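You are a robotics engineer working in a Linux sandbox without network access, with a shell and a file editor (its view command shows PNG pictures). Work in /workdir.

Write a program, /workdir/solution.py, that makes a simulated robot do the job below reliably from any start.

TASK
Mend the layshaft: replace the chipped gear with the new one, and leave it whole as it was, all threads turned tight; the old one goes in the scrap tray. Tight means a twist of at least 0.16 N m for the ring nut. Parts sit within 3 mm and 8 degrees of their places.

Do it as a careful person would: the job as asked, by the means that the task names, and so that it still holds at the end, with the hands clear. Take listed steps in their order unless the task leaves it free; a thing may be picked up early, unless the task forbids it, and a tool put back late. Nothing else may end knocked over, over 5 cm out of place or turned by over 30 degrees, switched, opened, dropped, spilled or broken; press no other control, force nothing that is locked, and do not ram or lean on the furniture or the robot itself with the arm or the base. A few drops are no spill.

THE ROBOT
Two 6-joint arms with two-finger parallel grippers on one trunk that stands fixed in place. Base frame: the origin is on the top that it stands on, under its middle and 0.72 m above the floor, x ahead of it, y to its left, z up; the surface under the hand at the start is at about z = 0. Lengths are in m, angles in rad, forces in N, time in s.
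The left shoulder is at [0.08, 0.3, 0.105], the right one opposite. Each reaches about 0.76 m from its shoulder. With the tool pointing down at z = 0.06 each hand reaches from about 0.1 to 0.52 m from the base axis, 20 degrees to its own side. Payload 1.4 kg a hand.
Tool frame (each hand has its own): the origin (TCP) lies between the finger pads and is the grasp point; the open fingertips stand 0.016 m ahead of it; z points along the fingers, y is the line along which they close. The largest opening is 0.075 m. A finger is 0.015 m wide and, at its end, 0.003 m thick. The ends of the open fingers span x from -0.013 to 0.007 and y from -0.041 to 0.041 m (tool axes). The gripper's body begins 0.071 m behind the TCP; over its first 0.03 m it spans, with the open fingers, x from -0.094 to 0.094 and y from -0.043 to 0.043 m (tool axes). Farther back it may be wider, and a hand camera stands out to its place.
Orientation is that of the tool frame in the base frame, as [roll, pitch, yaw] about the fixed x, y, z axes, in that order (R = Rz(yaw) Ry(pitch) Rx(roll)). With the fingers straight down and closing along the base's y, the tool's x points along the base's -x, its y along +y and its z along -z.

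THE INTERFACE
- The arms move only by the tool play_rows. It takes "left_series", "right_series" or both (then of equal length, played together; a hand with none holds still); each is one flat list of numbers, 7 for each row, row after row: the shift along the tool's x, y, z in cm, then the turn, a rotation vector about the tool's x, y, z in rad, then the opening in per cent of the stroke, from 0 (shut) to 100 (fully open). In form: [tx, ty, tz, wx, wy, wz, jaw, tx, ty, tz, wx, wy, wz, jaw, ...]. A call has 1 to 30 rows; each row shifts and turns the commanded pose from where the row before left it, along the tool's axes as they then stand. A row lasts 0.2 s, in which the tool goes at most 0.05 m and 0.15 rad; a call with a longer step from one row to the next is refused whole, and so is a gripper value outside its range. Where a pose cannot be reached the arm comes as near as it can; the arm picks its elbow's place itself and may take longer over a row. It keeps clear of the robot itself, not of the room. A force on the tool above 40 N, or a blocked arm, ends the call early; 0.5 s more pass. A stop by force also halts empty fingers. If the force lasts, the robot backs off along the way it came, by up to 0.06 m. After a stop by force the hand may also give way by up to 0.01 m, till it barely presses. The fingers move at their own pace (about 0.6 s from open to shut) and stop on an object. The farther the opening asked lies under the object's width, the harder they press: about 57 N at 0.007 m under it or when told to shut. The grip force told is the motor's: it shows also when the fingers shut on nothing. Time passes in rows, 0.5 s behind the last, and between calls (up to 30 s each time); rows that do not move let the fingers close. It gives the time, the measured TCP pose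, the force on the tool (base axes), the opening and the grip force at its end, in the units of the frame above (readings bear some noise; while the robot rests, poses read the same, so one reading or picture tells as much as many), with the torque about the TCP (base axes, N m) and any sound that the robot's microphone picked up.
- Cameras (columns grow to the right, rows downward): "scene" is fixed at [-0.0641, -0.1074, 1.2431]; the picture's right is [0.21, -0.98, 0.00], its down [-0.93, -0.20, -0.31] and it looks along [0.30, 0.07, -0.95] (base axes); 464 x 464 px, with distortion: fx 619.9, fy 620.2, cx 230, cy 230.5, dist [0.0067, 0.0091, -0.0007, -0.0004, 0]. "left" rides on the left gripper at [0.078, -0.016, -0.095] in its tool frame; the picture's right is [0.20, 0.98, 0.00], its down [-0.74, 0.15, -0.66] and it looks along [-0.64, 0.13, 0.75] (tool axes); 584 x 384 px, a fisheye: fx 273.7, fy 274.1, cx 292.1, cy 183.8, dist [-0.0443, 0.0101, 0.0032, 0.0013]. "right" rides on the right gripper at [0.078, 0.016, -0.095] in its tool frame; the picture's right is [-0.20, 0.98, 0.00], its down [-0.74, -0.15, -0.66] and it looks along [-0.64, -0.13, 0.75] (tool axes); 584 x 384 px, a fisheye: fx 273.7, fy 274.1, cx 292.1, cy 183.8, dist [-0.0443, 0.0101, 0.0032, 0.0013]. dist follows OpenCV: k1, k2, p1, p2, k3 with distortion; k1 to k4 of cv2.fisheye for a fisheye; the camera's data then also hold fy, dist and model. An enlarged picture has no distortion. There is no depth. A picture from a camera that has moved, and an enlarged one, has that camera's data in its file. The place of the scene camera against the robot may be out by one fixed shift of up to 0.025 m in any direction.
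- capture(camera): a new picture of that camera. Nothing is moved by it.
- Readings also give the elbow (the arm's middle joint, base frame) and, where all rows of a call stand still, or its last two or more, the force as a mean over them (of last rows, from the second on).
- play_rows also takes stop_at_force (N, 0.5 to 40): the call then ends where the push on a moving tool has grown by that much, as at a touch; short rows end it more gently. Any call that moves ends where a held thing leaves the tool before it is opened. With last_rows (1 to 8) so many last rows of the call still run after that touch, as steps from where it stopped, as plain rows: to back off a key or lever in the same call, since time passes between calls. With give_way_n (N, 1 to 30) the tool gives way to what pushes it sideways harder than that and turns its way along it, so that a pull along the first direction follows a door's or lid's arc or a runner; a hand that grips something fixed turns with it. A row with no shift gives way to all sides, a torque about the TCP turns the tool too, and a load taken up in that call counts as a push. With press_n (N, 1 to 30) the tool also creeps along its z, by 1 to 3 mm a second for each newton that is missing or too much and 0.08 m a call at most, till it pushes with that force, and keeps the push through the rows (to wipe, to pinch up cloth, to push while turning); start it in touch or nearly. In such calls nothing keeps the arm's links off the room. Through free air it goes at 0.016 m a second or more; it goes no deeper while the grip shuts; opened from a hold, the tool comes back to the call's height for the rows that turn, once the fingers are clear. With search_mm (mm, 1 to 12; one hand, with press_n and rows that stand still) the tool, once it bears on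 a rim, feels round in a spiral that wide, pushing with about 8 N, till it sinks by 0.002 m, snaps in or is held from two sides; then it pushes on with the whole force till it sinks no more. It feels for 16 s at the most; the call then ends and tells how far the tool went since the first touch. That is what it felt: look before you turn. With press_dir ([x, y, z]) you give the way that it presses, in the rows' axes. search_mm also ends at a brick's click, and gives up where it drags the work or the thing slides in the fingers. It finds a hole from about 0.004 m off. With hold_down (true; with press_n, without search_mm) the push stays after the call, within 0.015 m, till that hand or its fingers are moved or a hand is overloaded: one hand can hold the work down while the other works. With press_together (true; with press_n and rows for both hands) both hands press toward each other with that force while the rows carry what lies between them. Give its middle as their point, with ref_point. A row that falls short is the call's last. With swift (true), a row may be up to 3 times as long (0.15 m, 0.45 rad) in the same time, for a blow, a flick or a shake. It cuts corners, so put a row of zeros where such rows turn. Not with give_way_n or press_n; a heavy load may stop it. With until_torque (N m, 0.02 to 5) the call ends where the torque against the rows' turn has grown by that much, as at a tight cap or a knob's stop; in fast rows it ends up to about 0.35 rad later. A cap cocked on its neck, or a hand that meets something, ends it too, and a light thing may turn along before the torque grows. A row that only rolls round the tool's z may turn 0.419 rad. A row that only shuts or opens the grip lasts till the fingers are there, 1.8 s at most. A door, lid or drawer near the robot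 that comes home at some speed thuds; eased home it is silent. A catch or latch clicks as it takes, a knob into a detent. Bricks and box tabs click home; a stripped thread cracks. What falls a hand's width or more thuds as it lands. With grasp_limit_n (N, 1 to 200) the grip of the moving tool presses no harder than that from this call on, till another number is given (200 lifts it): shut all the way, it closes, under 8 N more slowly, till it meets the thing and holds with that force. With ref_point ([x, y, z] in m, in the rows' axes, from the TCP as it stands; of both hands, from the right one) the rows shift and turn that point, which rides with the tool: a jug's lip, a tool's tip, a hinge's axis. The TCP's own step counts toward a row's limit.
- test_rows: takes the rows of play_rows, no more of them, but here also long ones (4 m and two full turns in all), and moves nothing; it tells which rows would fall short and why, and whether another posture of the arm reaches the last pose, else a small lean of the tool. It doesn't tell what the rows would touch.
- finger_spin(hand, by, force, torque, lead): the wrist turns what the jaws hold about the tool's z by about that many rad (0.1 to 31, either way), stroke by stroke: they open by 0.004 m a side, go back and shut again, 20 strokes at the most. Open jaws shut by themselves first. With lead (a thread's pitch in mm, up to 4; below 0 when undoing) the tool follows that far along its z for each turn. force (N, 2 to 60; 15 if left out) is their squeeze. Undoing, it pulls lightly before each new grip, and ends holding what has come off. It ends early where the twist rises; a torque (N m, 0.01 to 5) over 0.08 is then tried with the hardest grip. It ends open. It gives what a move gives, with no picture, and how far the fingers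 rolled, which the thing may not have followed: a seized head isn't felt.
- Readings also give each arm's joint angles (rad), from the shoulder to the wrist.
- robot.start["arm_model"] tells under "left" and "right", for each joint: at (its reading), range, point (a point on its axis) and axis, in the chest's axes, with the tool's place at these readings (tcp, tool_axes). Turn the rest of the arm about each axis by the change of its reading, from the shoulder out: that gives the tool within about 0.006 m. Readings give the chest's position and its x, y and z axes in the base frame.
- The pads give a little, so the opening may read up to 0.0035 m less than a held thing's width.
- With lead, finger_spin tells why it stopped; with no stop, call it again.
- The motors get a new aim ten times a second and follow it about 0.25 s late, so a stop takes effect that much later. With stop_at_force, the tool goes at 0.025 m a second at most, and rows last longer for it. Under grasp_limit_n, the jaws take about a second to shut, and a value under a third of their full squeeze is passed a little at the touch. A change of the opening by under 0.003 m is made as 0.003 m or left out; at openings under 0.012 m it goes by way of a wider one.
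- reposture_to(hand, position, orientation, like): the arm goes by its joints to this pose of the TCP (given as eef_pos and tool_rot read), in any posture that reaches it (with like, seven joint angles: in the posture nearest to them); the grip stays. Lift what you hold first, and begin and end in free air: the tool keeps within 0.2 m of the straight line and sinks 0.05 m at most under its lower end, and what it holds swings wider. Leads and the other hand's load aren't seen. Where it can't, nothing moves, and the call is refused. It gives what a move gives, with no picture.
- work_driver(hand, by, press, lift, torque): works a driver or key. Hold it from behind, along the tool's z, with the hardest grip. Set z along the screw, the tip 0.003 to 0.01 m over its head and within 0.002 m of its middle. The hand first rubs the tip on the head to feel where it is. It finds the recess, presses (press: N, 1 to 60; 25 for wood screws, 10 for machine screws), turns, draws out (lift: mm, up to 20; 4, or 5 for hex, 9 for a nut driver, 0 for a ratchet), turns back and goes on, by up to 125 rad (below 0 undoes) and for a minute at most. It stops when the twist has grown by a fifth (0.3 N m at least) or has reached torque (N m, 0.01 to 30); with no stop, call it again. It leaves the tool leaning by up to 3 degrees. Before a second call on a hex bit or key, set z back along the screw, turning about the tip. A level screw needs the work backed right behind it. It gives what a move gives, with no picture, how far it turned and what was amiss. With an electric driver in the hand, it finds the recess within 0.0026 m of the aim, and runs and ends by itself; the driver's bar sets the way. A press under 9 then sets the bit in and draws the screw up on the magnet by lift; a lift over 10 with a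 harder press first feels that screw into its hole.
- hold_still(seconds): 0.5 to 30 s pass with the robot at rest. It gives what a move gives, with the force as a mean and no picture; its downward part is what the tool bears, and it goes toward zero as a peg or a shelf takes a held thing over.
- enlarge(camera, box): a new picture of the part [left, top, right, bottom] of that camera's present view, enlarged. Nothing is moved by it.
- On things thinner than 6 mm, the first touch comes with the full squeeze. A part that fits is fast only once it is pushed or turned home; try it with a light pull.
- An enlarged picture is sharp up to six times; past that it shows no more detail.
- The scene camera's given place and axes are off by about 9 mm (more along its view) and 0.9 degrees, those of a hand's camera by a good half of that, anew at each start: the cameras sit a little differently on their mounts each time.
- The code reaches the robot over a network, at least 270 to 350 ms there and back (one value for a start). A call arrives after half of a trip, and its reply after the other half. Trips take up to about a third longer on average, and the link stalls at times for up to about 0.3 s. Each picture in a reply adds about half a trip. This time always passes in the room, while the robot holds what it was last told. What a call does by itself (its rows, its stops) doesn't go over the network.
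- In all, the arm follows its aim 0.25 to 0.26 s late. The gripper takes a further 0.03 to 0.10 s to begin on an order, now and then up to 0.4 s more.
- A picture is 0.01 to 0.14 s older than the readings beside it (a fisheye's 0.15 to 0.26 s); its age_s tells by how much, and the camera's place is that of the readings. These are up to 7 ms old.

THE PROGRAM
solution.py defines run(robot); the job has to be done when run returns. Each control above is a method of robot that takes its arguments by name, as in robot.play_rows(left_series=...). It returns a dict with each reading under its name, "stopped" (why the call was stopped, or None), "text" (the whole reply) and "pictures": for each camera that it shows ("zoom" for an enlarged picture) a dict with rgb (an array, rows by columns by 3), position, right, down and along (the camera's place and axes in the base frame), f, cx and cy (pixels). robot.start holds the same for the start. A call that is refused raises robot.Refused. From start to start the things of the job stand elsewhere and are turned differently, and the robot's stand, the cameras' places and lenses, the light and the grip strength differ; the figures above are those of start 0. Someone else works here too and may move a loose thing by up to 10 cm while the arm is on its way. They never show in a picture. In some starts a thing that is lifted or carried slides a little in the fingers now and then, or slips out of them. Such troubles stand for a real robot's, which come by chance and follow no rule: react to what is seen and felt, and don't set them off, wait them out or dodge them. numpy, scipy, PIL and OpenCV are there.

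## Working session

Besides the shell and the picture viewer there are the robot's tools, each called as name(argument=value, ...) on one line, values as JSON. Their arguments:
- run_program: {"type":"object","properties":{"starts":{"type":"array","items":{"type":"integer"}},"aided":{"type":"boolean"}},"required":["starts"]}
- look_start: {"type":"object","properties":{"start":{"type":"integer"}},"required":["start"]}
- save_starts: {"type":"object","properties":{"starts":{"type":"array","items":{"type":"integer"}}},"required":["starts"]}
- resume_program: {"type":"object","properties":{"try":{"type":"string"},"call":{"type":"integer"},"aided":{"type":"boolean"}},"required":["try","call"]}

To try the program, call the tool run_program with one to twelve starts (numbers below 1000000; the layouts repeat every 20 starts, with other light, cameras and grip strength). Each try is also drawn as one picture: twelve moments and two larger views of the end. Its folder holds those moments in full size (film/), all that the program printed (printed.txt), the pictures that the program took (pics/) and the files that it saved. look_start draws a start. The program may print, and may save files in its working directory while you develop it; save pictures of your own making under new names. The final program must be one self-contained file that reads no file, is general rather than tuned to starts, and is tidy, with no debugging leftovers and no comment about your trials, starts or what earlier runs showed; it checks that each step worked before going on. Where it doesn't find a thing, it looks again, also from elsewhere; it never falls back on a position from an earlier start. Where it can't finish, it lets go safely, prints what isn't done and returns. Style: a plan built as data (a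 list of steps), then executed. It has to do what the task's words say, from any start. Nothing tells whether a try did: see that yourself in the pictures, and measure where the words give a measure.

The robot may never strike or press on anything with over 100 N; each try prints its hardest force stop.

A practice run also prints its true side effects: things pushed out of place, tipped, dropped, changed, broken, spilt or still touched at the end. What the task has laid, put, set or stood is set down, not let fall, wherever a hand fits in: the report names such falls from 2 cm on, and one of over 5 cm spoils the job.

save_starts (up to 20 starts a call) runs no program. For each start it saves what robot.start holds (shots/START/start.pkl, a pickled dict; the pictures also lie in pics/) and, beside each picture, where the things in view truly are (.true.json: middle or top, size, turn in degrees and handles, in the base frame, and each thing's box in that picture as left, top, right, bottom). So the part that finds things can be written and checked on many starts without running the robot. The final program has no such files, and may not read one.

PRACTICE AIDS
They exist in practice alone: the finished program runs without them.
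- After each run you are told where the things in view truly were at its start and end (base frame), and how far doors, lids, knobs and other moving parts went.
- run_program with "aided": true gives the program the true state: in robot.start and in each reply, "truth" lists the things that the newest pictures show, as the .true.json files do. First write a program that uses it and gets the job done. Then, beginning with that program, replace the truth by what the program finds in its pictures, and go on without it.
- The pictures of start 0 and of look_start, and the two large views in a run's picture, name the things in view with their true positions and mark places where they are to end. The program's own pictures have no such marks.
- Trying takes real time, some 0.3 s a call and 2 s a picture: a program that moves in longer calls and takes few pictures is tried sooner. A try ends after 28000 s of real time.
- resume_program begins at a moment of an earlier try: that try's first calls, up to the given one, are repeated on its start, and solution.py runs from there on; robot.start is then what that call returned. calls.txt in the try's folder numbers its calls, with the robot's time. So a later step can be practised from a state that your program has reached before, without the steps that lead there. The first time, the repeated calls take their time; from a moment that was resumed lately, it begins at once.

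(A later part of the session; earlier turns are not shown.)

```bash
cd /workdir; ls dev; wc -l dev/p*.py
```

```text
base0.py
build.sh
kin.py
lg.py
mont.py
old_p3.py
old_p4.py
p1_geo.py
p2_vis.py
p2b_parts.py
p3_hand.py
p4_job.py
t1.py
t10.py
t11.py
t2.py
t3.py
t4.py
t5.py
t6.py
t7.py
t8.py
t9.py
vis.py
x1.py
x2.py
x3.py
x4.py
x5.py
x6.py
x7.py
x_common.py
  122 dev/p1_geo.py
  240 dev/p2_vis.py
  206 dev/p2b_parts.py
  235 dev/p3_hand.py
  518 dev/p4_job.py
 1321 total
```

```bash
cd /workdir; cat dev/p1_geo.py dev/p2_vis.py
```

```text
"""Replaces the chipped gear of a gearbox layshaft.

All work is planned in the shaft's frame: origin on the bench under the shaft, z up.
Each hand finds its own joint and camera errors from pictures of the shaft's green plate.
"""
from functools import cached_property
from itertools import product

import cv2
import numpy as np
from scipy.ndimage import gaussian_filter1d
from scipy.optimize import least_squares
from scipy.spatial.transform import Rotation

MM = 1e-3
DEG = np.pi / 180
UP = np.array([0.0, 0.0, 1.0])


class Trouble(Exception):
    """A step did not work."""


# ---------------------------------------------------------------- geometry

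def pose(position=(0, 0, 0), rotation=np.eye(3)):
    frame = np.eye(4)
    frame[:3, :3], frame[:3, 3] = rotation, position
    return frame


def inverse(frame):
    return pose(-frame[:3, :3].T @ frame[:3, 3], frame[:3, :3].T)


def turn(vector):
    return cv2.Rodrigues(np.asarray(vector, float))[0]


def turn_vector(rotation):
    return Rotation.from_matrix(rotation).as_rotvec()


def twist(six):
    return pose(six[:3], turn(six[3:6]))


def apply(frame, points):
    return np.asarray(points) @ frame[:3, :3].T + frame[:3, 3]


def shifted(frame, by):
    return pose(frame[:3, 3] + by, frame[:3, :3])


def difference(goal, frame):
    """Shift and turn, in the outer axes, that lead from frame to goal."""
    return np.r_[goal[:3, 3] - frame[:3, 3], turn_vector(goal[:3, :3] @ frame[:3, :3].T)]


def displaced(frame, six):
    return pose(frame[:3, 3] + six[:3], turn(six[3:]) @ frame[:3, :3])


def upright(position, yaw=0.0):
    return pose(position, turn(UP * yaw))


def heading(frame):
    return np.arctan2(-frame[0, 1], frame[1, 1])


def pointing(yaw, lean=0.0):
    """Tool axes with the fingers down, leaning away from the camera about their closing line."""
    return turn(UP * yaw) @ turn([0, -lean, 0]) @ np.diag([-1.0, 1.0, -1.0])


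def wrap(angle, period=2 * np.pi):
    return (angle + period / 2) % period - period / 2


def unit(vectors):
    return vectors / (np.linalg.norm(vectors, axis=-1, keepdims=True) + 1e-12)


class Chain:
    """Kinematics of one arm in the base frame."""
    JOINTS = [0, 1, 3, 4, 5, 6]

    def __init__(self, model, chest):
        self.home, self.limits, points, axes = (
            np.array(model[key], float)[self.JOINTS] for key in ("at", "range", "point", "axis"))
        self.points, self.axes = points + chest, unit(axes)
        self.tool = pose(np.add(model["tcp"], chest),
                         Rotation.from_matrix(np.transpose(model["tool_axes"])).as_matrix())

    def walk(self, joints):
        """The tool's pose and its Jacobian."""
        frame, points, axes = np.eye(4), [], []
        for point, axis, angle in zip(self.points, self.axes, joints - self.home):
            points.append(apply(frame, point))
            axes.append(frame[:3, :3] @ axis)
            rotation = turn(axis * angle)
            frame = frame @ pose(point - rotation @ point, rotation)
        frame = frame @ self.tool
        return frame, np.c_[np.cross(axes, frame[:3, 3] - points), axes].T

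    def forward(self, joints):
        return self.walk(joints)[0]

    def solve(self, goal, joints):
        """The joint angles nearest to the given ones that reach the goal, or None."""
        joints = np.array(joints)
        for _ in range(40):
            frame, jacobian = self.walk(joints)
            error = difference(goal, frame)
            if np.abs(error).max() < 1e-5:
                return joints
            step = np.linalg.solve(jacobian.T @ jacobian + 1e-6 * np.eye(6), jacobian.T @ error)
            joints += step * min(1.0, 0.4 / np.abs(step).max())
        return None


# ---------------------------------------------------------------- pictures

class View:
    """A picture with its lens."""

    def __init__(self, picture):
        self.image = np.asarray(picture["rgb"], np.float32)
        self.focal = np.array([picture["f"], picture.get("fy", picture["f"])])
        self.centre = np.array([picture["cx"], picture["cy"]])
        self.fisheye = picture["dist"] if picture.get("model") == "fisheye" else None
        axes = np.c_[picture["right"], picture["down"], picture["along"]]
        self.told = pose(picture["position"], Rotation.from_matrix(axes).as_matrix())

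    def project(self, points):
        """Pixels of points given in the camera's frame."""
        flat, depth = points[..., :2], points[..., 2:]
        if self.fisheye is None:
            return flat / np.maximum(depth, 1e-4) * self.focal + self.centre
        radius = np.linalg.norm(flat, axis=-1, keepdims=True) + 1e-12
        angle = np.arctan2(radius, depth)
        bent = angle * np.polyval(np.r_[self.fisheye[::-1], 1], angle ** 2)
        return flat / radius * bent * self.focal + self.centre

    def pixels(self, millimetres, ray):
        """How many whole pixels these lengths cover at the end of the ray."""
        return np.ceil(np.multiply(millimetres, MM) * self.focal[0] / np.linalg.norm(ray))

    def sample(self, pixels, image=None):
        """Colours at these pixels; NaN outside the picture."""
        image = self.image if image is None else image
        grid = pixels.reshape(-1, pixels.shape[-2], 2).astype(np.float32)
        colours = cv2.remap(image, grid, None, cv2.INTER_LINEAR, borderValue=(np.nan,) * 4)
        return colours.reshape(pixels.shape[:-1] + image.shape[2:])

    def outline(self, frame, points, tangents):
        """Pixels of edge points and the edges' normals in the picture."""
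        pixels = self.project(apply(frame, points))
        along = unit(self.project(apply(frame, points + 1e-4 * tangents)) - pixels)
        return pixels, np.stack([-along[..., 1], along[..., 0]], -1)

    def from_above(self, camera, middle, half, cell, blur=0.5):
        """The picture laid on the level plane through middle, and that plane's points."""
        steps = np.arange(-half, half + cell / 2, cell)
        grid = np.stack(np.meshgrid(steps, steps, [0.0], indexing="ij"), -1)[:, :, 0] + middle
        return self.sample(self.project(apply(inverse(camera), grid)),
                           cv2.GaussianBlur(self.image, (0, 0), blur)), grid

    @cached_property
    def field(self):
        return edge_field(self.image, 1.3)


def greenness(colours):
    return (colours[..., 1] - colours[..., 0]) / (colours[..., 1] + colours[..., 0] + 12)


def darkness(colours):
    return -np.log(colours.mean(-1) + 12)


def trace(view, frame, points, tangents, reach, measure):
    """Looks across each model edge, reach pixels either way, for the steepest change.

    measure turns the colours along those lines into the steepness that counts. Gives the
    model points, the pixels found, the normals and the steepness there.
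    """
    pixels, normals = view.outline(frame, points, tangents)
    steps = np.arange(-reach - 4, reach + 4.1, 0.5)
    lines = pixels[:, None] + steps[:, None] * normals[:, None]
    along = normals[:, None, ::-1] * [1, -1]
    steep = np.nan_to_num(measure(sum(view.sample(lines + k * along) for k in (-1, 0, 1)) / 3))
    best = steep[:, 8:-8].argmax(1) + 8
    before, peak, after = (steep[np.arange(len(best)), best + k] for k in (-1, 0, 1))
    fine = np.clip((before - after) / np.minimum(before - 2 * peak + after, -1e-9) / 2, -1, 1)
    found = pixels + (steps[best] + fine / 2)[:, None] * normals
    return points, found, normals, np.where((peak >= before) & (peak >= after), peak, 0)


def fall(values):
    return -2 * gaussian_filter1d(values, 2.0, axis=1, order=1)


def darkening(lines):
    return fall(darkness(lines))


def leaving_green(lines):
    level = np.nan_to_num(lines[..., 1] + lines[..., 0]).mean(1, keepdims=True)
    green_before = np.roll(gaussian_filter1d(greenness(lines), 2.0, axis=1), 6, axis=1) > 0.04
    return fall((lines[..., 1] - lines[..., 0]) / (level + 12)) * green_before


def clear(edges, least):
    return tuple(column[edges[3] > least] for column in edges)


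def misfit(view, frame, edges):
    points, found, normals, _ = edges
    return ((view.project(apply(frame, points)) - found) * normals).sum(1)


def robust(residuals, size, slack):
    """Minimises residuals(x) -> (measured, prior); far-off measurements count little."""
    def weighed(x):
        measured, prior = residuals(x)
        return np.r_[np.sign(measured) * np.sqrt(np.log1p((measured / slack) ** 2)), prior]
    return least_squares(weighed, np.zeros(size), x_scale=0.01, max_nfev=15).x


def polyline(corners, spacing):
    points, tangents = [], []
    for start, end in zip(corners[:-1], corners[1:]):
        count = max(1, round(np.linalg.norm(end - start) / spacing))
        points.append(start + np.outer((np.arange(count) + 0.5) / count, end - start))
        tangents.append(np.tile(unit(end - start), (count, 1)))
    return np.vstack(points), np.vstack(tangents)


def circle(radius, height, count):
    angles = np.arange(count) * 2 * np.pi / count
    outward = np.c_[np.cos(angles), np.sin(angles), np.zeros(count)]
    return outward * radius + UP * height, np.cross(UP, outward)


# ---------------------------------------------------------------- the plate and the fingers

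BOARD_TOP = 12 * MM
PLATE_HALF = np.array([60, 70]) * MM
PLATE_TOP = 28.5 * MM
PLATE_ROUND = 2 * MM
SHAFT_TOP = 126 * MM
TIP_AHEAD = 16 * MM
FINGER_OUTLINE = np.array([[-13, 0, 5.5], [-4.5, 0, 16], [6, 0, 16], [6, 1.0, 16.2],
                           [6, 2.2, 16.7], [6, 3.1, 15.6], [6, 6.1, -1]]) * MM


def rectangle(half_sides, height, spacing):
    corners = np.array([[1, -1], [1, 1], [-1, 1], [-1, -1], [1, -1]]) * half_sides
    return polyline(np.c_[corners, np.full(5, height)], spacing)


def per_side(points, half_sides):
    """How many of these points lie on each side of a rectangle, fewest first."""
    return np.sort((np.c_[points[:, :2], -points[:, :2]] > np.tile(half_sides, 2) - 2.1 * MM).sum(0))


def plate_outline(eye):
    """The plate's rounded top edges as seen from eye, less those over a side in plain view."""
    points, tangents = rectangle(PLATE_HALF, PLATE_TOP, 2.5 * MM)
    outward = np.cross(tangents, UP)
    slant = np.arctan2(((points - eye) * outward).sum(1), eye[2] - PLATE_TOP)
    grazed = np.maximum(slant, 0)[:, None]
    points += PLATE_ROUND * ((np.cos(grazed) - 1) * outward + (np.sin(grazed) - 1) * UP)
    return points[slant > -14 * DEG], tangents[slant > -14 * DEG]


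def fit_plate(view, camera, reaches):
    """Refines the camera's pose in the shaft's frame; None unless the plate's edges bear it out."""
    start, change = camera, np.zeros(6)
    spread = np.r_[[20 * MM] * 3, [4 * DEG] * 3]
    for reach in view.pixels(reaches, camera[:3, 3] - UP * PLATE_TOP):
        edges = clear(trace(view, inverse(camera), *plate_outline(camera[:3, 3]), reach,
                            leaving_green), 0.025)
        if len(edges[0]) < 20:
            return None
        change = change + robust(lambda x: (misfit(view, inverse(start @ twist(change + x)), edges),
                                            (change + x) / spread), 6, reach / 8)
        camera = start @ twist(change)
    sides = per_side(edges[0][np.abs(misfit(view, inverse(camera), edges)) < 0.7], PLATE_HALF)
    return camera if sides[1] >= 10 and sides.sum() >= 70 else None


def find_rectangle(view, camera, middle, half_sides, shade, yaws):
    """The pose and score of the level rectangle whose shade best exceeds that of its surround."""
    cell, border = 4 * MM, 20 * MM
    colours, grid = view.from_above(camera, middle, 0.32, cell)
    shades = np.nan_to_num(shade(colours))
    steps = np.arange(-30, 31) * cell
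    offsets = np.stack(np.meshgrid(steps, steps, indexing="ij"), -1)
    best, found = -np.inf, None
    for yaw in yaws:
        beyond = (np.abs(offsets @ turn(UP * yaw)[:2, :2]) - half_sides).max(-1)
        inside, around = (beyond < 0) & (beyond > -1.5 * border), (beyond > 0) & (beyond < border)
        score = cv2.filter2D(shades, -1, inside / inside.sum() - around / around.sum(),
                             borderType=cv2.BORDER_CONSTANT)
        if score.max() > best:
            best = score.max()
            found = upright(grid[np.unravel_index(score.argmax(), score.shape)] * [1, 1, 0], yaw)
    return found, best


def find_plate(view, camera, near):
    """The rough pose of the plate, or None."""
    plate, score = find_rectangle(view, camera, [*near[:2], PLATE_TOP], PLATE_HALF,
                                  lambda colours: np.clip(greenness(colours), -0.15, 0.15),
                                  np.arange(-44, 45, 4) * DEG)
    return plate if score > 0.06 else None


def locate_camera(view, camera):
    """The camera's pose in the shaft's frame from a picture of the plate, or None."""
    near = fit_plate(view, camera, (3, 1.5, 1))
    plate = find_plate(view, camera, (0, 0)) if near is None else None
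    return near if plate is None else fit_plate(view, inverse(plate) @ camera, (12, 8, 4, 2, 1))


def finger_outline(side, width):
    corners = (FINGER_OUTLINE + [0, width / 2, 0]) * [1, side, 1]
    return polyline(corners[::-side], 0.7 * MM)


def fit_mount(views, mount, width):
    """The camera's true pose on the gripper, from the open fingertips in like pictures."""
    view = views[0]
    shade = darkness(cv2.GaussianBlur(np.max([v.image for v in views], 0), (0, 0), 1.2))
    slope = np.stack(np.gradient(shade)[::-1], -1)
    slope = (slope / (np.linalg.norm(slope, axis=-1, keepdims=True) + 0.03)).astype(np.float32)
    shifts = np.stack(np.meshgrid(*[np.arange(-60, 61)] * 2), -1).reshape(-1, 1, 2)
    outlines = [finger_outline(side, width) for side in (-1, 1)]
    tips, seen = [], []
    for points, tangents in outlines:
        pixels, normals = view.outline(inverse(mount), points, tangents)
        score = -np.nansum(view.sample(pixels + shifts, slope) * normals, (1, 2))
        tips.append(points.mean(0))
        seen.append(view.project(apply(inverse(mount), tips[-1])) + shifts[score.argmax(), 0])
    shift = least_squares(lambda x: (view.project(apply(
        inverse(shifted(mount, x)), tips)) - seen).ravel(), np.zeros(3), x_scale=MM).x
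    mount = shifted(mount, shift)
    points, tangents = (np.vstack(column) for column in zip(*outlines))
    spread = np.r_[[5 * MM] * 3, [0.1 * DEG] * 3]
    for reach in (5, 3, 2):
        traced = [clear(trace(v, inverse(mount), points, tangents, reach, darkening), 0.06)
                  for v in views]
        edges = tuple(np.concatenate(column) for column in zip(*traced))
        mount = displaced(mount, robust(lambda x: (
            misfit(view, inverse(displaced(mount, x)), edges), x / spread), 6, 0.7))
    agreeing = (np.abs(misfit(view, inverse(mount), edges)) < 1).sum()
    return mount, agreeing / (len(points) * len(views))
```

```bash
cd /workdir; cat dev/p2b_parts.py dev/p3_hand.py
```

```text
# ---------------------------------------------------------------- the parts

CHAMFER = 0.83 * MM
SPLINE_YAW = 90 * DEG
SPLINE_PITCH = 60 * DEG
TOOTH = np.array([[-2.5, 1.8], [0.04, 1.56], [2.1, 0.72]]) * MM
SLOT = np.array([[8.52, 2.52], [10.57, 2.52]]) * MM


def repeated(flank, count):
    """The closed outline of count like teeth, from the corners of one flank."""
    corners = np.c_[np.r_[flank * [1, -1], flank[::-1]], np.zeros(2 * len(flank))]
    return np.vstack([corners @ turn(UP * 2 * np.pi * k / count).T for k in range(count)]
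                     + [corners[:1]])


def flat_loop(points, tangents):
    return points, tangents, np.tile(UP, (len(points), 2, 1))


def ring_loops(outer, inner, height):
    """The circular edges of a chamfered ring, with the normals of the two faces at each."""
    low, high = CHAMFER, height - CHAMFER
    profile = [(outer - CHAMFER, 0), (outer, low), (outer, high), (outer - CHAMFER, height),
               (inner + CHAMFER, height), (inner, high), (inner, low), (inner + CHAMFER, 0)]
    for corner, (radius, z) in enumerate(profile):
        points, tangents = circle(radius, z, int(8 * radius / MM))
        slopes = (corner + np.array([[-2], [-1]])) * 45 * DEG
        yield points, tangents, np.cos(slopes) * np.cross(tangents, UP)[:, None] + np.sin(slopes) * UP


class Part:
    """A ring or gear. Its frame lies in the middle of its foot, with x along a spline slot."""

    def __init__(self, name, seat, diameter, height, bore=0.0, teeth=0, seal=(), coloured=False):
        self.name, self.seat, self.diameter, self.height = name, seat, diameter, height
        self.bore, self.teeth, self.coloured = bore, teeth, coloured
        self.frame, self.last_seen = upright(UP * seat, SPLINE_YAW), None
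        if teeth:
            loops = [flat_loop(*polyline(corners + UP * height, 0.8 * MM)) for corners in (
                repeated(TOOTH + [teeth * MM, 0], teeth), repeated(SLOT, 6))]
        else:
            loops = [*ring_loops(diameter / 2, bore / 2, height),
                     *(flat_loop(*circle(edge / 2, height - CHAMFER, 100)) for edge in seal)]
        self.points, self.tangents, self.faces = (np.vstack(column) for column in zip(*loops))

    def lose(self, frame):
        self.frame, self.last_seen = None, frame

    def edges(self, eye):
        """Its edge points and their tangents in sight of an eye given in its own frame."""
        rays = unit(eye - self.points)
        facing = np.sort((self.faces * rays[:, None]).sum(-1))
        rise = self.height - CHAMFER - self.points[:, 2:]
        at_top = np.linalg.norm((self.points + rays / rays[:, 2:] * rise)[:, :2], axis=1)
        in_bore = np.linalg.norm(self.points[:, :2], axis=1) < self.bore / 2 + 2 * CHAMFER
        hidden = in_bore & (rise[:, 0] > CHAMFER) & (at_top > self.bore / 2)
        keep = (facing[:, 1] > 0) & (np.abs(facing[:, 0] - 0.15) > 0.15) & ~hidden
        return self.points[keep], self.tangents[keep]


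def edge_field(image, blur):
    """How clearly and which way an edge runs at each pixel, as a doubled angle."""
    shades = cv2.GaussianBlur(np.log(image + 12), (0, 0), blur)
    slope = np.gradient(shades, axis=1) + 1j * np.gradient(shades, axis=0)
    power = (np.abs(slope) ** 2).sum(-1)
    field = np.nan_to_num((slope ** 2).sum(-1)) / (
        np.nan_to_num(power) + 6 * np.median(np.r_[power[np.isfinite(power)], 0]) + 1e-6)
    return np.dstack([field.real, field.imag]).astype(np.float32)


def doubled(normals):
    return np.c_[normals[:, 0] ** 2 - normals[:, 1] ** 2, 2 * normals[:, 0] * normals[:, 1]]


def contrast(lines):
    slopes = gaussian_filter1d(lines, 2.0, axis=1, order=1) / (lines.mean(1, keepdims=True) + 12)
    return 2 * np.linalg.norm(slopes, axis=-1)


def likeness(view, frame, part):
    """How well the picture's edges follow those of the part at this pose in the camera's frame."""
    pixels, normals = view.outline(frame, *part.edges(inverse(frame)[:3, 3]))
    return np.nansum(view.sample(pixels[None], view.field)[0] * doubled(normals)) / len(pixels)


def search_plane(view, plane, part, reach, cell):
    """The likeliest poses of a part that lies on a plane, within reach of the plane's origin.

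    The plane and the poses are in the camera's frame; each pose comes with its score.
    """
    half = int((part.diameter / 2 + part.height) / cell)
    pixel = np.linalg.norm(plane[:3, 3]) / view.focal[0]
    colours, grid = view.from_above(inverse(plane), UP * part.height, reach + half * cell, cell,
                                    0.4 * cell / pixel)
    field = edge_field(colours, 0.9)
    eye = inverse(plane)[:3, 3]
    points, tangents = part.edges(eye)
    if reach > part.diameter:
        points, tangents = (column[points[:, 2] > part.height / 2] for column in (points, tangents))
    points = points + (eye - points) * ((part.height - points[:, 2:]) / (eye[2] - points[:, 2:]))
    step = cell / (part.diameter / 2) * 1.5
    yaws = np.arange(0, 2 * np.pi / part.teeth, step) if part.teeth else np.zeros(1)
    scores = []
    for yaw in yaws:
        rotation = turn(UP * yaw)
        cells = np.clip(np.round((points @ rotation.T)[:, :2] / cell).astype(int), -half, half)
        kernel = np.zeros((2 * half + 1, 2 * half + 1, 2), np.float32)
        np.add.at(kernel, tuple(cells.T + half), doubled(tangents @ rotation.T) * [1, -1])
        scores.append(sum(cv2.filter2D(field[..., k], -1, kernel[..., k]) for k in (0, 1)))
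    scores = np.array(scores)[:, half:-half, half:-half] / len(points)
    best = scores.max(0)
    peaks = np.argwhere(best == cv2.dilate(best, np.ones((half, half))))
    return [(best[i, j], plane @ upright(grid[i + half, j + half] * [1, 1, 0],
                                         yaws[scores[:, i, j].argmax()]))
            for i, j in sorted(peaks, key=lambda peak: -best[tuple(peak)])[:4]]


def fit_part(view, frame, part):
    """Refines a part's pose in the camera's frame; gives its likeness there and the pose."""
    if part.teeth:
        frame = max((frame @ upright(0, 2 * np.pi * k / part.teeth) for k in range(part.teeth // 2)),
                    key=lambda turned: likeness(view, turned, part))
    start, change = frame, np.zeros(6)
    spread = np.r_[[3 * MM] * 3, 3 * DEG, 3 * DEG, (3 if part.teeth else 0.01) * DEG]
    for reach in view.pixels((0.65, 0.45, 0.3, 0.25, 0.25), frame[:3, 3]):
        edges = clear(trace(view, frame, *part.edges(inverse(frame)[:3, 3]), reach, contrast), 0.01)
        if len(edges[0]) < 30:
            return 0.0, frame
        change = change + robust(lambda x: (
            misfit(view, start @ twist(change + x), edges), (change + x) / spread), 6, reach / 3)
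        frame = start @ twist(change)
    return likeness(view, frame, part), frame


def find_part(view, part, guesses, reach):
    """The part's likeness and pose near the best of these guesses, in the camera's frame."""
    found = [search_plane(view, guess, part, reach, 0.3 * MM)[0] for guess in guesses]
    found.sort(key=lambda candidate: -candidate[0])
    score, frame = max((fit_part(view, frame, part) for _, frame in found[:2]),
                       key=lambda fitted: fitted[0])
    face = circle(0.37 * part.diameter, part.height, 40)[0]
    red, _, blue = np.nan_to_num(view.sample(view.project(apply(frame, face))[None])[0]).T + 4
    tint = np.median((red - blue) / (red + blue))
    return (score if (tint > 0.25 if part.coloured else tint < 0.4) else 0.0), frame


def layshaft_parts():
    return {part.name: part for part in (
        Part("ring nut", 114 * MM, 28 * MM, 11 * MM, bore=12.5 * MM),
        Part("bearing", 102 * MM, 35 * MM, 11 * MM, bore=15 * MM, seal=(20.85 * MM, 29 * MM),
             coloured=True),
        Part("small gear", 90 * MM, 43 * MM, 12 * MM, teeth=20),
        Part("spacer", 80 * MM, 30 * MM, 10 * MM, bore=20.65 * MM, coloured=True),
        Part("chipped gear", 68 * MM, 51 * MM, 12 * MM, teeth=24, coloured=True),
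        Part("new gear", 68 * MM, 51 * MM, 12 * MM, teeth=24))}


# ---------------------------------------------------------------- the scrap tray

TRAY_HALF = np.array([65, 55]) * MM
TRAY_RIM = 40 * MM
TRAY_FLOOR = 16 * MM


def redness(colours):
    return (colours[..., 0] - colours[..., 1]) / (colours[..., 0] + colours[..., 1] + 12)


def leaving_red(lines):
    red = gaussian_filter1d(redness(lines), 2.0, axis=1)
    return fall(redness(lines)) * (np.roll(red, 6, axis=1) > 0.28)


def tray_outline(eye):
    """The straight stretches of the tray's outline as seen from an eye in its own frame."""
    points, tangents = rectangle(TRAY_HALF, TRAY_RIM, 3 * MM)
    points[((points - eye) * np.cross(tangents, UP)).sum(1) < 0, 2] = BOARD_TOP
    keep = (TRAY_HALF - np.abs(points[:, :2])).max(1) > 12 * MM
    return points[keep], tangents[keep]


def fit_tray(view, camera, tray):
    """Refines the tray's pose; gives how many edge points bear it out, and the pose."""
    for reach in view.pixels((16, 10, 5, 3), camera[:3, 3] - tray[:3, 3]):
        frame = inverse(camera) @ tray
        edges = clear(trace(view, frame, *tray_outline(inverse(frame)[:3, 3]), reach,
                            leaving_red), 0.04)
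        if len(edges[0]) < 30:
            return 0, tray
        x = robust(lambda x: (misfit(view, frame @ upright([x[0], x[1], 0], x[2]), edges),
                              x / [20 * MM, 20 * MM, 10 * DEG]), 3, reach / 3)
        tray = tray @ upright([x[0], x[1], 0], x[2])
    sides = per_side(edges[0][np.abs(misfit(view, inverse(camera) @ tray, edges)) < 4], TRAY_HALF)
    return sides.sum() * (sides[1] >= 6), tray


def find_tray(view, camera, near):
    """The tray's pose in the shaft's frame, or None."""
    rough, score = find_rectangle(view, camera, [*near[:2], (BOARD_TOP + TRAY_RIM) / 2], TRAY_HALF,
                                  lambda colours: np.clip(redness(colours) - 0.3, 0, 0.15),
                                  np.arange(0, 180, 6) * DEG)
    agreeing, tray = max((fit_tray(view, camera, rough @ upright(0, yaw)) for yaw in (0, 90 * DEG)),
                         key=lambda fitted: fitted[0])
    return tray if score > 0.04 and agreeing >= 40 else None

# ---------------------------------------------------------------- the arms

STROKE = 75 * MM
WORK_BOX = [172, 0, 412, 240]
CLEAR_HEIGHT = 138 * MM
JOINT_MARGIN = 0.03


class Link:
    """The robot with its newest readings."""

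    def __init__(self, robot):
        self.robot, self.readings = robot, robot.start

    def call(self, control, **arguments):
        try:
            self.readings = {**self.readings, **getattr(self.robot, control)(**arguments)}
        except self.robot.Refused as refusal:
            raise Trouble(f"{control} was refused: {refusal}") from refusal
        return self.readings


class Hand:
    """One arm, moved by the true pose of its tool in the shaft's frame."""

    def __init__(self, link, side):
        self.link, self.side = link, side
        self.sign = 1 if side == "left" else -1
        start = link.robot.start
        self.chain = Chain(start["arm_model"][side], np.array(start["chest position"]))
        told = pose(start[side + "_eef_pos"],
                    Rotation.from_euler("xyz", start[side + "_tool_rot"]).as_matrix())
        self.lens = View(start["pictures"][side])
        self.told_mount = inverse(told) @ self.lens.told
        self.jaw = STROKE
        self.aim = self.home = self.joints
        self.load, self.held = None, None
        self.uncalibrate()

    def uncalibrate(self):
        self.base, self.mount = np.eye(4), self.told_mount
        self.offsets, self.tip, self.fix = np.zeros(6), np.zeros(3), np.zeros(6)

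    def read(self, name):
        return np.array(self.link.readings[f"{self.side}_{name}"])

    @property
    def joints(self):
        return self.read("joint angles")[Chain.JOINTS]

    @property
    def width(self):
        return float(self.read("width"))

    @property
    def tool(self):
        return self.tool_at(self.joints)

    @property
    def camera(self):
        return self.tool @ self.mount

    @property
    def foot(self):
        return apply(self.base, self.chain.points[0]) * [1, 1, 0]

    def tool_at(self, joints):
        frame = self.base @ self.chain.forward(joints + self.offsets) @ pose(self.tip)
        return displaced(frame, self.fix)

    def bearing(self, position):
        """The direction from the arm's foot to a position."""
        away = np.asarray(position) - self.foot
        return np.arctan2(away[1], away[0])

    def solve(self, goal, margin=0.0):
        """Joint readings for a tool pose; None if it is out of reach."""
        seed = self.chain.home.copy()
        outward = self.bearing(goal[:3, 3])
        seed[0] = self.chain.axes[0, 2] * wrap(outward - heading(self.base @ pose(
            rotation=pointing(0))))
        seed[5] = self.chain.axes[5, 2] * wrap(heading(goal) - outward)
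        joints = self.chain.solve(
            inverse(self.base) @ displaced(goal, -self.fix) @ pose(-self.tip), seed)
        if joints is None or joints[2] < 0.3 + 4 * margin:
            return None
        joints -= self.offsets
        low, high = self.chain.limits.T
        return joints if np.all((joints > low + margin) & (joints < high - margin)) else None

    def reaches(self, *goals):
        return all(self.solve(goal, JOINT_MARGIN) is not None for goal in goals)

    def rows(self, path):
        """Rows that lead through these joint angles, with the present opening."""
        rows, opening = [], float(np.clip(100 * self.jaw / STROKE, 0, 100))
        for start, end in zip(path, path[1:]):
            for pieces in range(1, 100):
                frames = [self.chain.forward(q) for q in np.linspace(start, end, pieces + 1)]
                steps = [inverse(a) @ b for a, b in zip(frames, frames[1:])]
                steps = np.array([np.r_[s[:3, 3] * 100, turn_vector(s[:3, :3])] for s in steps])
                if (np.linalg.norm(steps.reshape(-1, 2, 3), axis=2) < [4.5, 0.145]).all():
                    break
            rows += [np.round(step, 6).tolist() + [opening] for step in steps]
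        return rows

    def play(self, path, **options):
        """Follows a path of joint angles; gives the reason if the robot stopped short."""
        rows, stopped = self.rows(path), None
        for first in range(0, len(rows), 30):
            series = {self.side + "_series": sum(rows[first:first + 30], [])}
            stopped = self.link.call("play_rows", **series, **options)["stopped"]
            if stopped:
                break
        self.aim = path[-1]
        if stopped:
            passed = np.vstack([np.linspace(a, b, 6) for a, b in zip(path, path[1:])])
            tool = self.tool
            self.aim = min(passed, key=lambda joints: np.linalg.norm(
                difference(self.tool_at(joints), tool) * [1, 1, 1, 0.1, 0.1, 0.1]))
        if self.load and not self.grips(self.load):
            part, self.load = self.load, None
            part.lose(self.tool @ self.held)
            raise Trouble(f"the {part.name} slipped out of the fingers")
        return stopped

    def move(self, *goals, pace=30 * MM, bound=False, **options):
        """Goes straight from goal to goal, by pace in each row.

        A free hand starts from where it is, which takes out its lag. One that is bound to
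        the work starts from where it was last sent, so that its push does not add up.
        """
        path = [self.aim if bound else self.joints]
        frame = self.tool_at(path[0])
        for goal in goals:
            gap = difference(goal, frame)
            pieces = int(max(np.linalg.norm(gap[:3]) / pace, np.linalg.norm(gap[3:]) / 0.13)) + 1
            stops = [self.solve(displaced(frame, gap * (k + 1) / pieces)) for k in range(pieces)]
            if stops[-1] is None:
                raise Trouble(f"the {self.side} hand does not reach a pose")
            path += [joints for joints in stops if joints is not None]
            frame = goal
        return self.play(path, **options)

    def aloft(self, tool):
        """The pose over this one in which the fingers pass the shaft, leaning as it needs."""
        tips = tool @ pose(UP * TIP_AHEAD)
        tips[2, 3] = max(tips[2, 3], CLEAR_HEIGHT)
        for extra in np.arange(0, 46, 2) * DEG:
            raised = tips @ twist([0, 0, 0, 0, -extra, 0]) @ pose(-UP * TIP_AHEAD)
            if self.reaches(raised):
                return raised
        raise Trouble(f"the {self.side} hand cannot be raised there")

    def travel(self, goal):
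        """Goes up, across and down to the goal."""
        over = [self.aloft(self.tool), self.aloft(goal)]
        if np.linalg.norm((goal - self.tool)[:2, 3]) < 20 * MM:
            over = []
        if self.move(*over, goal):
            raise Trouble(f"the {self.side} hand was stopped on its way")

    def feel(self, goal):
        """Goes up or down to the goal, or till it touches something.

        The joints' friction can pass for a touch, so a stop counts only if going on gains nothing.
        """
        for count in range(8):
            before = self.tool[2, 3]
            if not self.move(goal, pace=3 * MM, bound=True, stop_at_force=13):
                return
            if count and abs(self.tool[2, 3] - before) < 0.8 * MM:
                return

    def settle(self, goal):
        """Takes out what lag is left, where it is more than the joints' friction explains."""
        for _ in range(2):
            if np.linalg.norm(difference(goal, self.tool)[:3]) > 2 * MM:
                self.move(goal)

    def set_jaw(self, width, **options):
        self.jaw = min(width, STROKE)
        self.play([self.aim, self.aim], **options)

    def grips(self, part):
        return abs(self.width - part.diameter + MM) < 4 * MM

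    def look(self, box=None):
        if box is None:
            return View(self.link.call("capture", camera=self.side)["pictures"][self.side])
        return View(self.link.call("enlarge", camera=self.side, box=box)["pictures"]["zoom"])

    def look_at(self, point, radius):
        """An enlarged picture of what lies within this radius of a point."""
        point = apply(inverse(self.camera), point)
        half = int(np.clip(self.lens.focal[0] * radius / np.linalg.norm(point), 40, 150))
        last = np.array(self.lens.image.shape[1::-1]) - 2 * half
        corner = np.clip(self.lens.project(point) - half, 0, last).astype(int)
        return self.look([*corner.tolist(), *(corner + 2 * half).tolist()])

    def believe(self, camera):
        """Takes this camera pose as the true one here and near by."""
        self.fix = np.zeros(6)
        self.fix = difference(camera @ inverse(self.mount), self.tool)

    def sight(self, boxes=(WORK_BOX, None)):
        """Corrects the hand's pose by a picture of the plate; gives the picture, or None."""
        for box in boxes:
            view = self.look(box)
            camera = locate_camera(view, self.camera)
            if camera is not None:
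                self.believe(camera)
                return view
        return None

    def calibrate(self, sightings):
        """Fits the joints' zeros and the arm's place to the sightings of the plate."""
        base = self.base
        spread = np.r_[[3 * DEG] * 6, 30 * MM, 30 * MM, MM, 5 * DEG, [MM] * 3]
        noise = np.r_[[0.7 * MM] * 3, [0.25 * DEG] * 3]

        def adopt(x):
            self.offsets, self.base, self.tip = x[:6], upright(x[6:9], x[9]) @ base, x[10:]
            self.base[2, 3], self.fix = x[8], np.zeros(6)

        def residuals(x):
            adopt(x)
            return np.concatenate([difference(camera @ inverse(self.mount), self.tool_at(joints))
                                   / noise for joints, camera in sightings] + [x / spread])

        fit = least_squares(residuals, np.zeros(13), x_scale=spread, loss="soft_l1", f_scale=2)
        adopt(fit.x)
        return np.sqrt(np.mean(fit.fun[:-13] ** 2))
```

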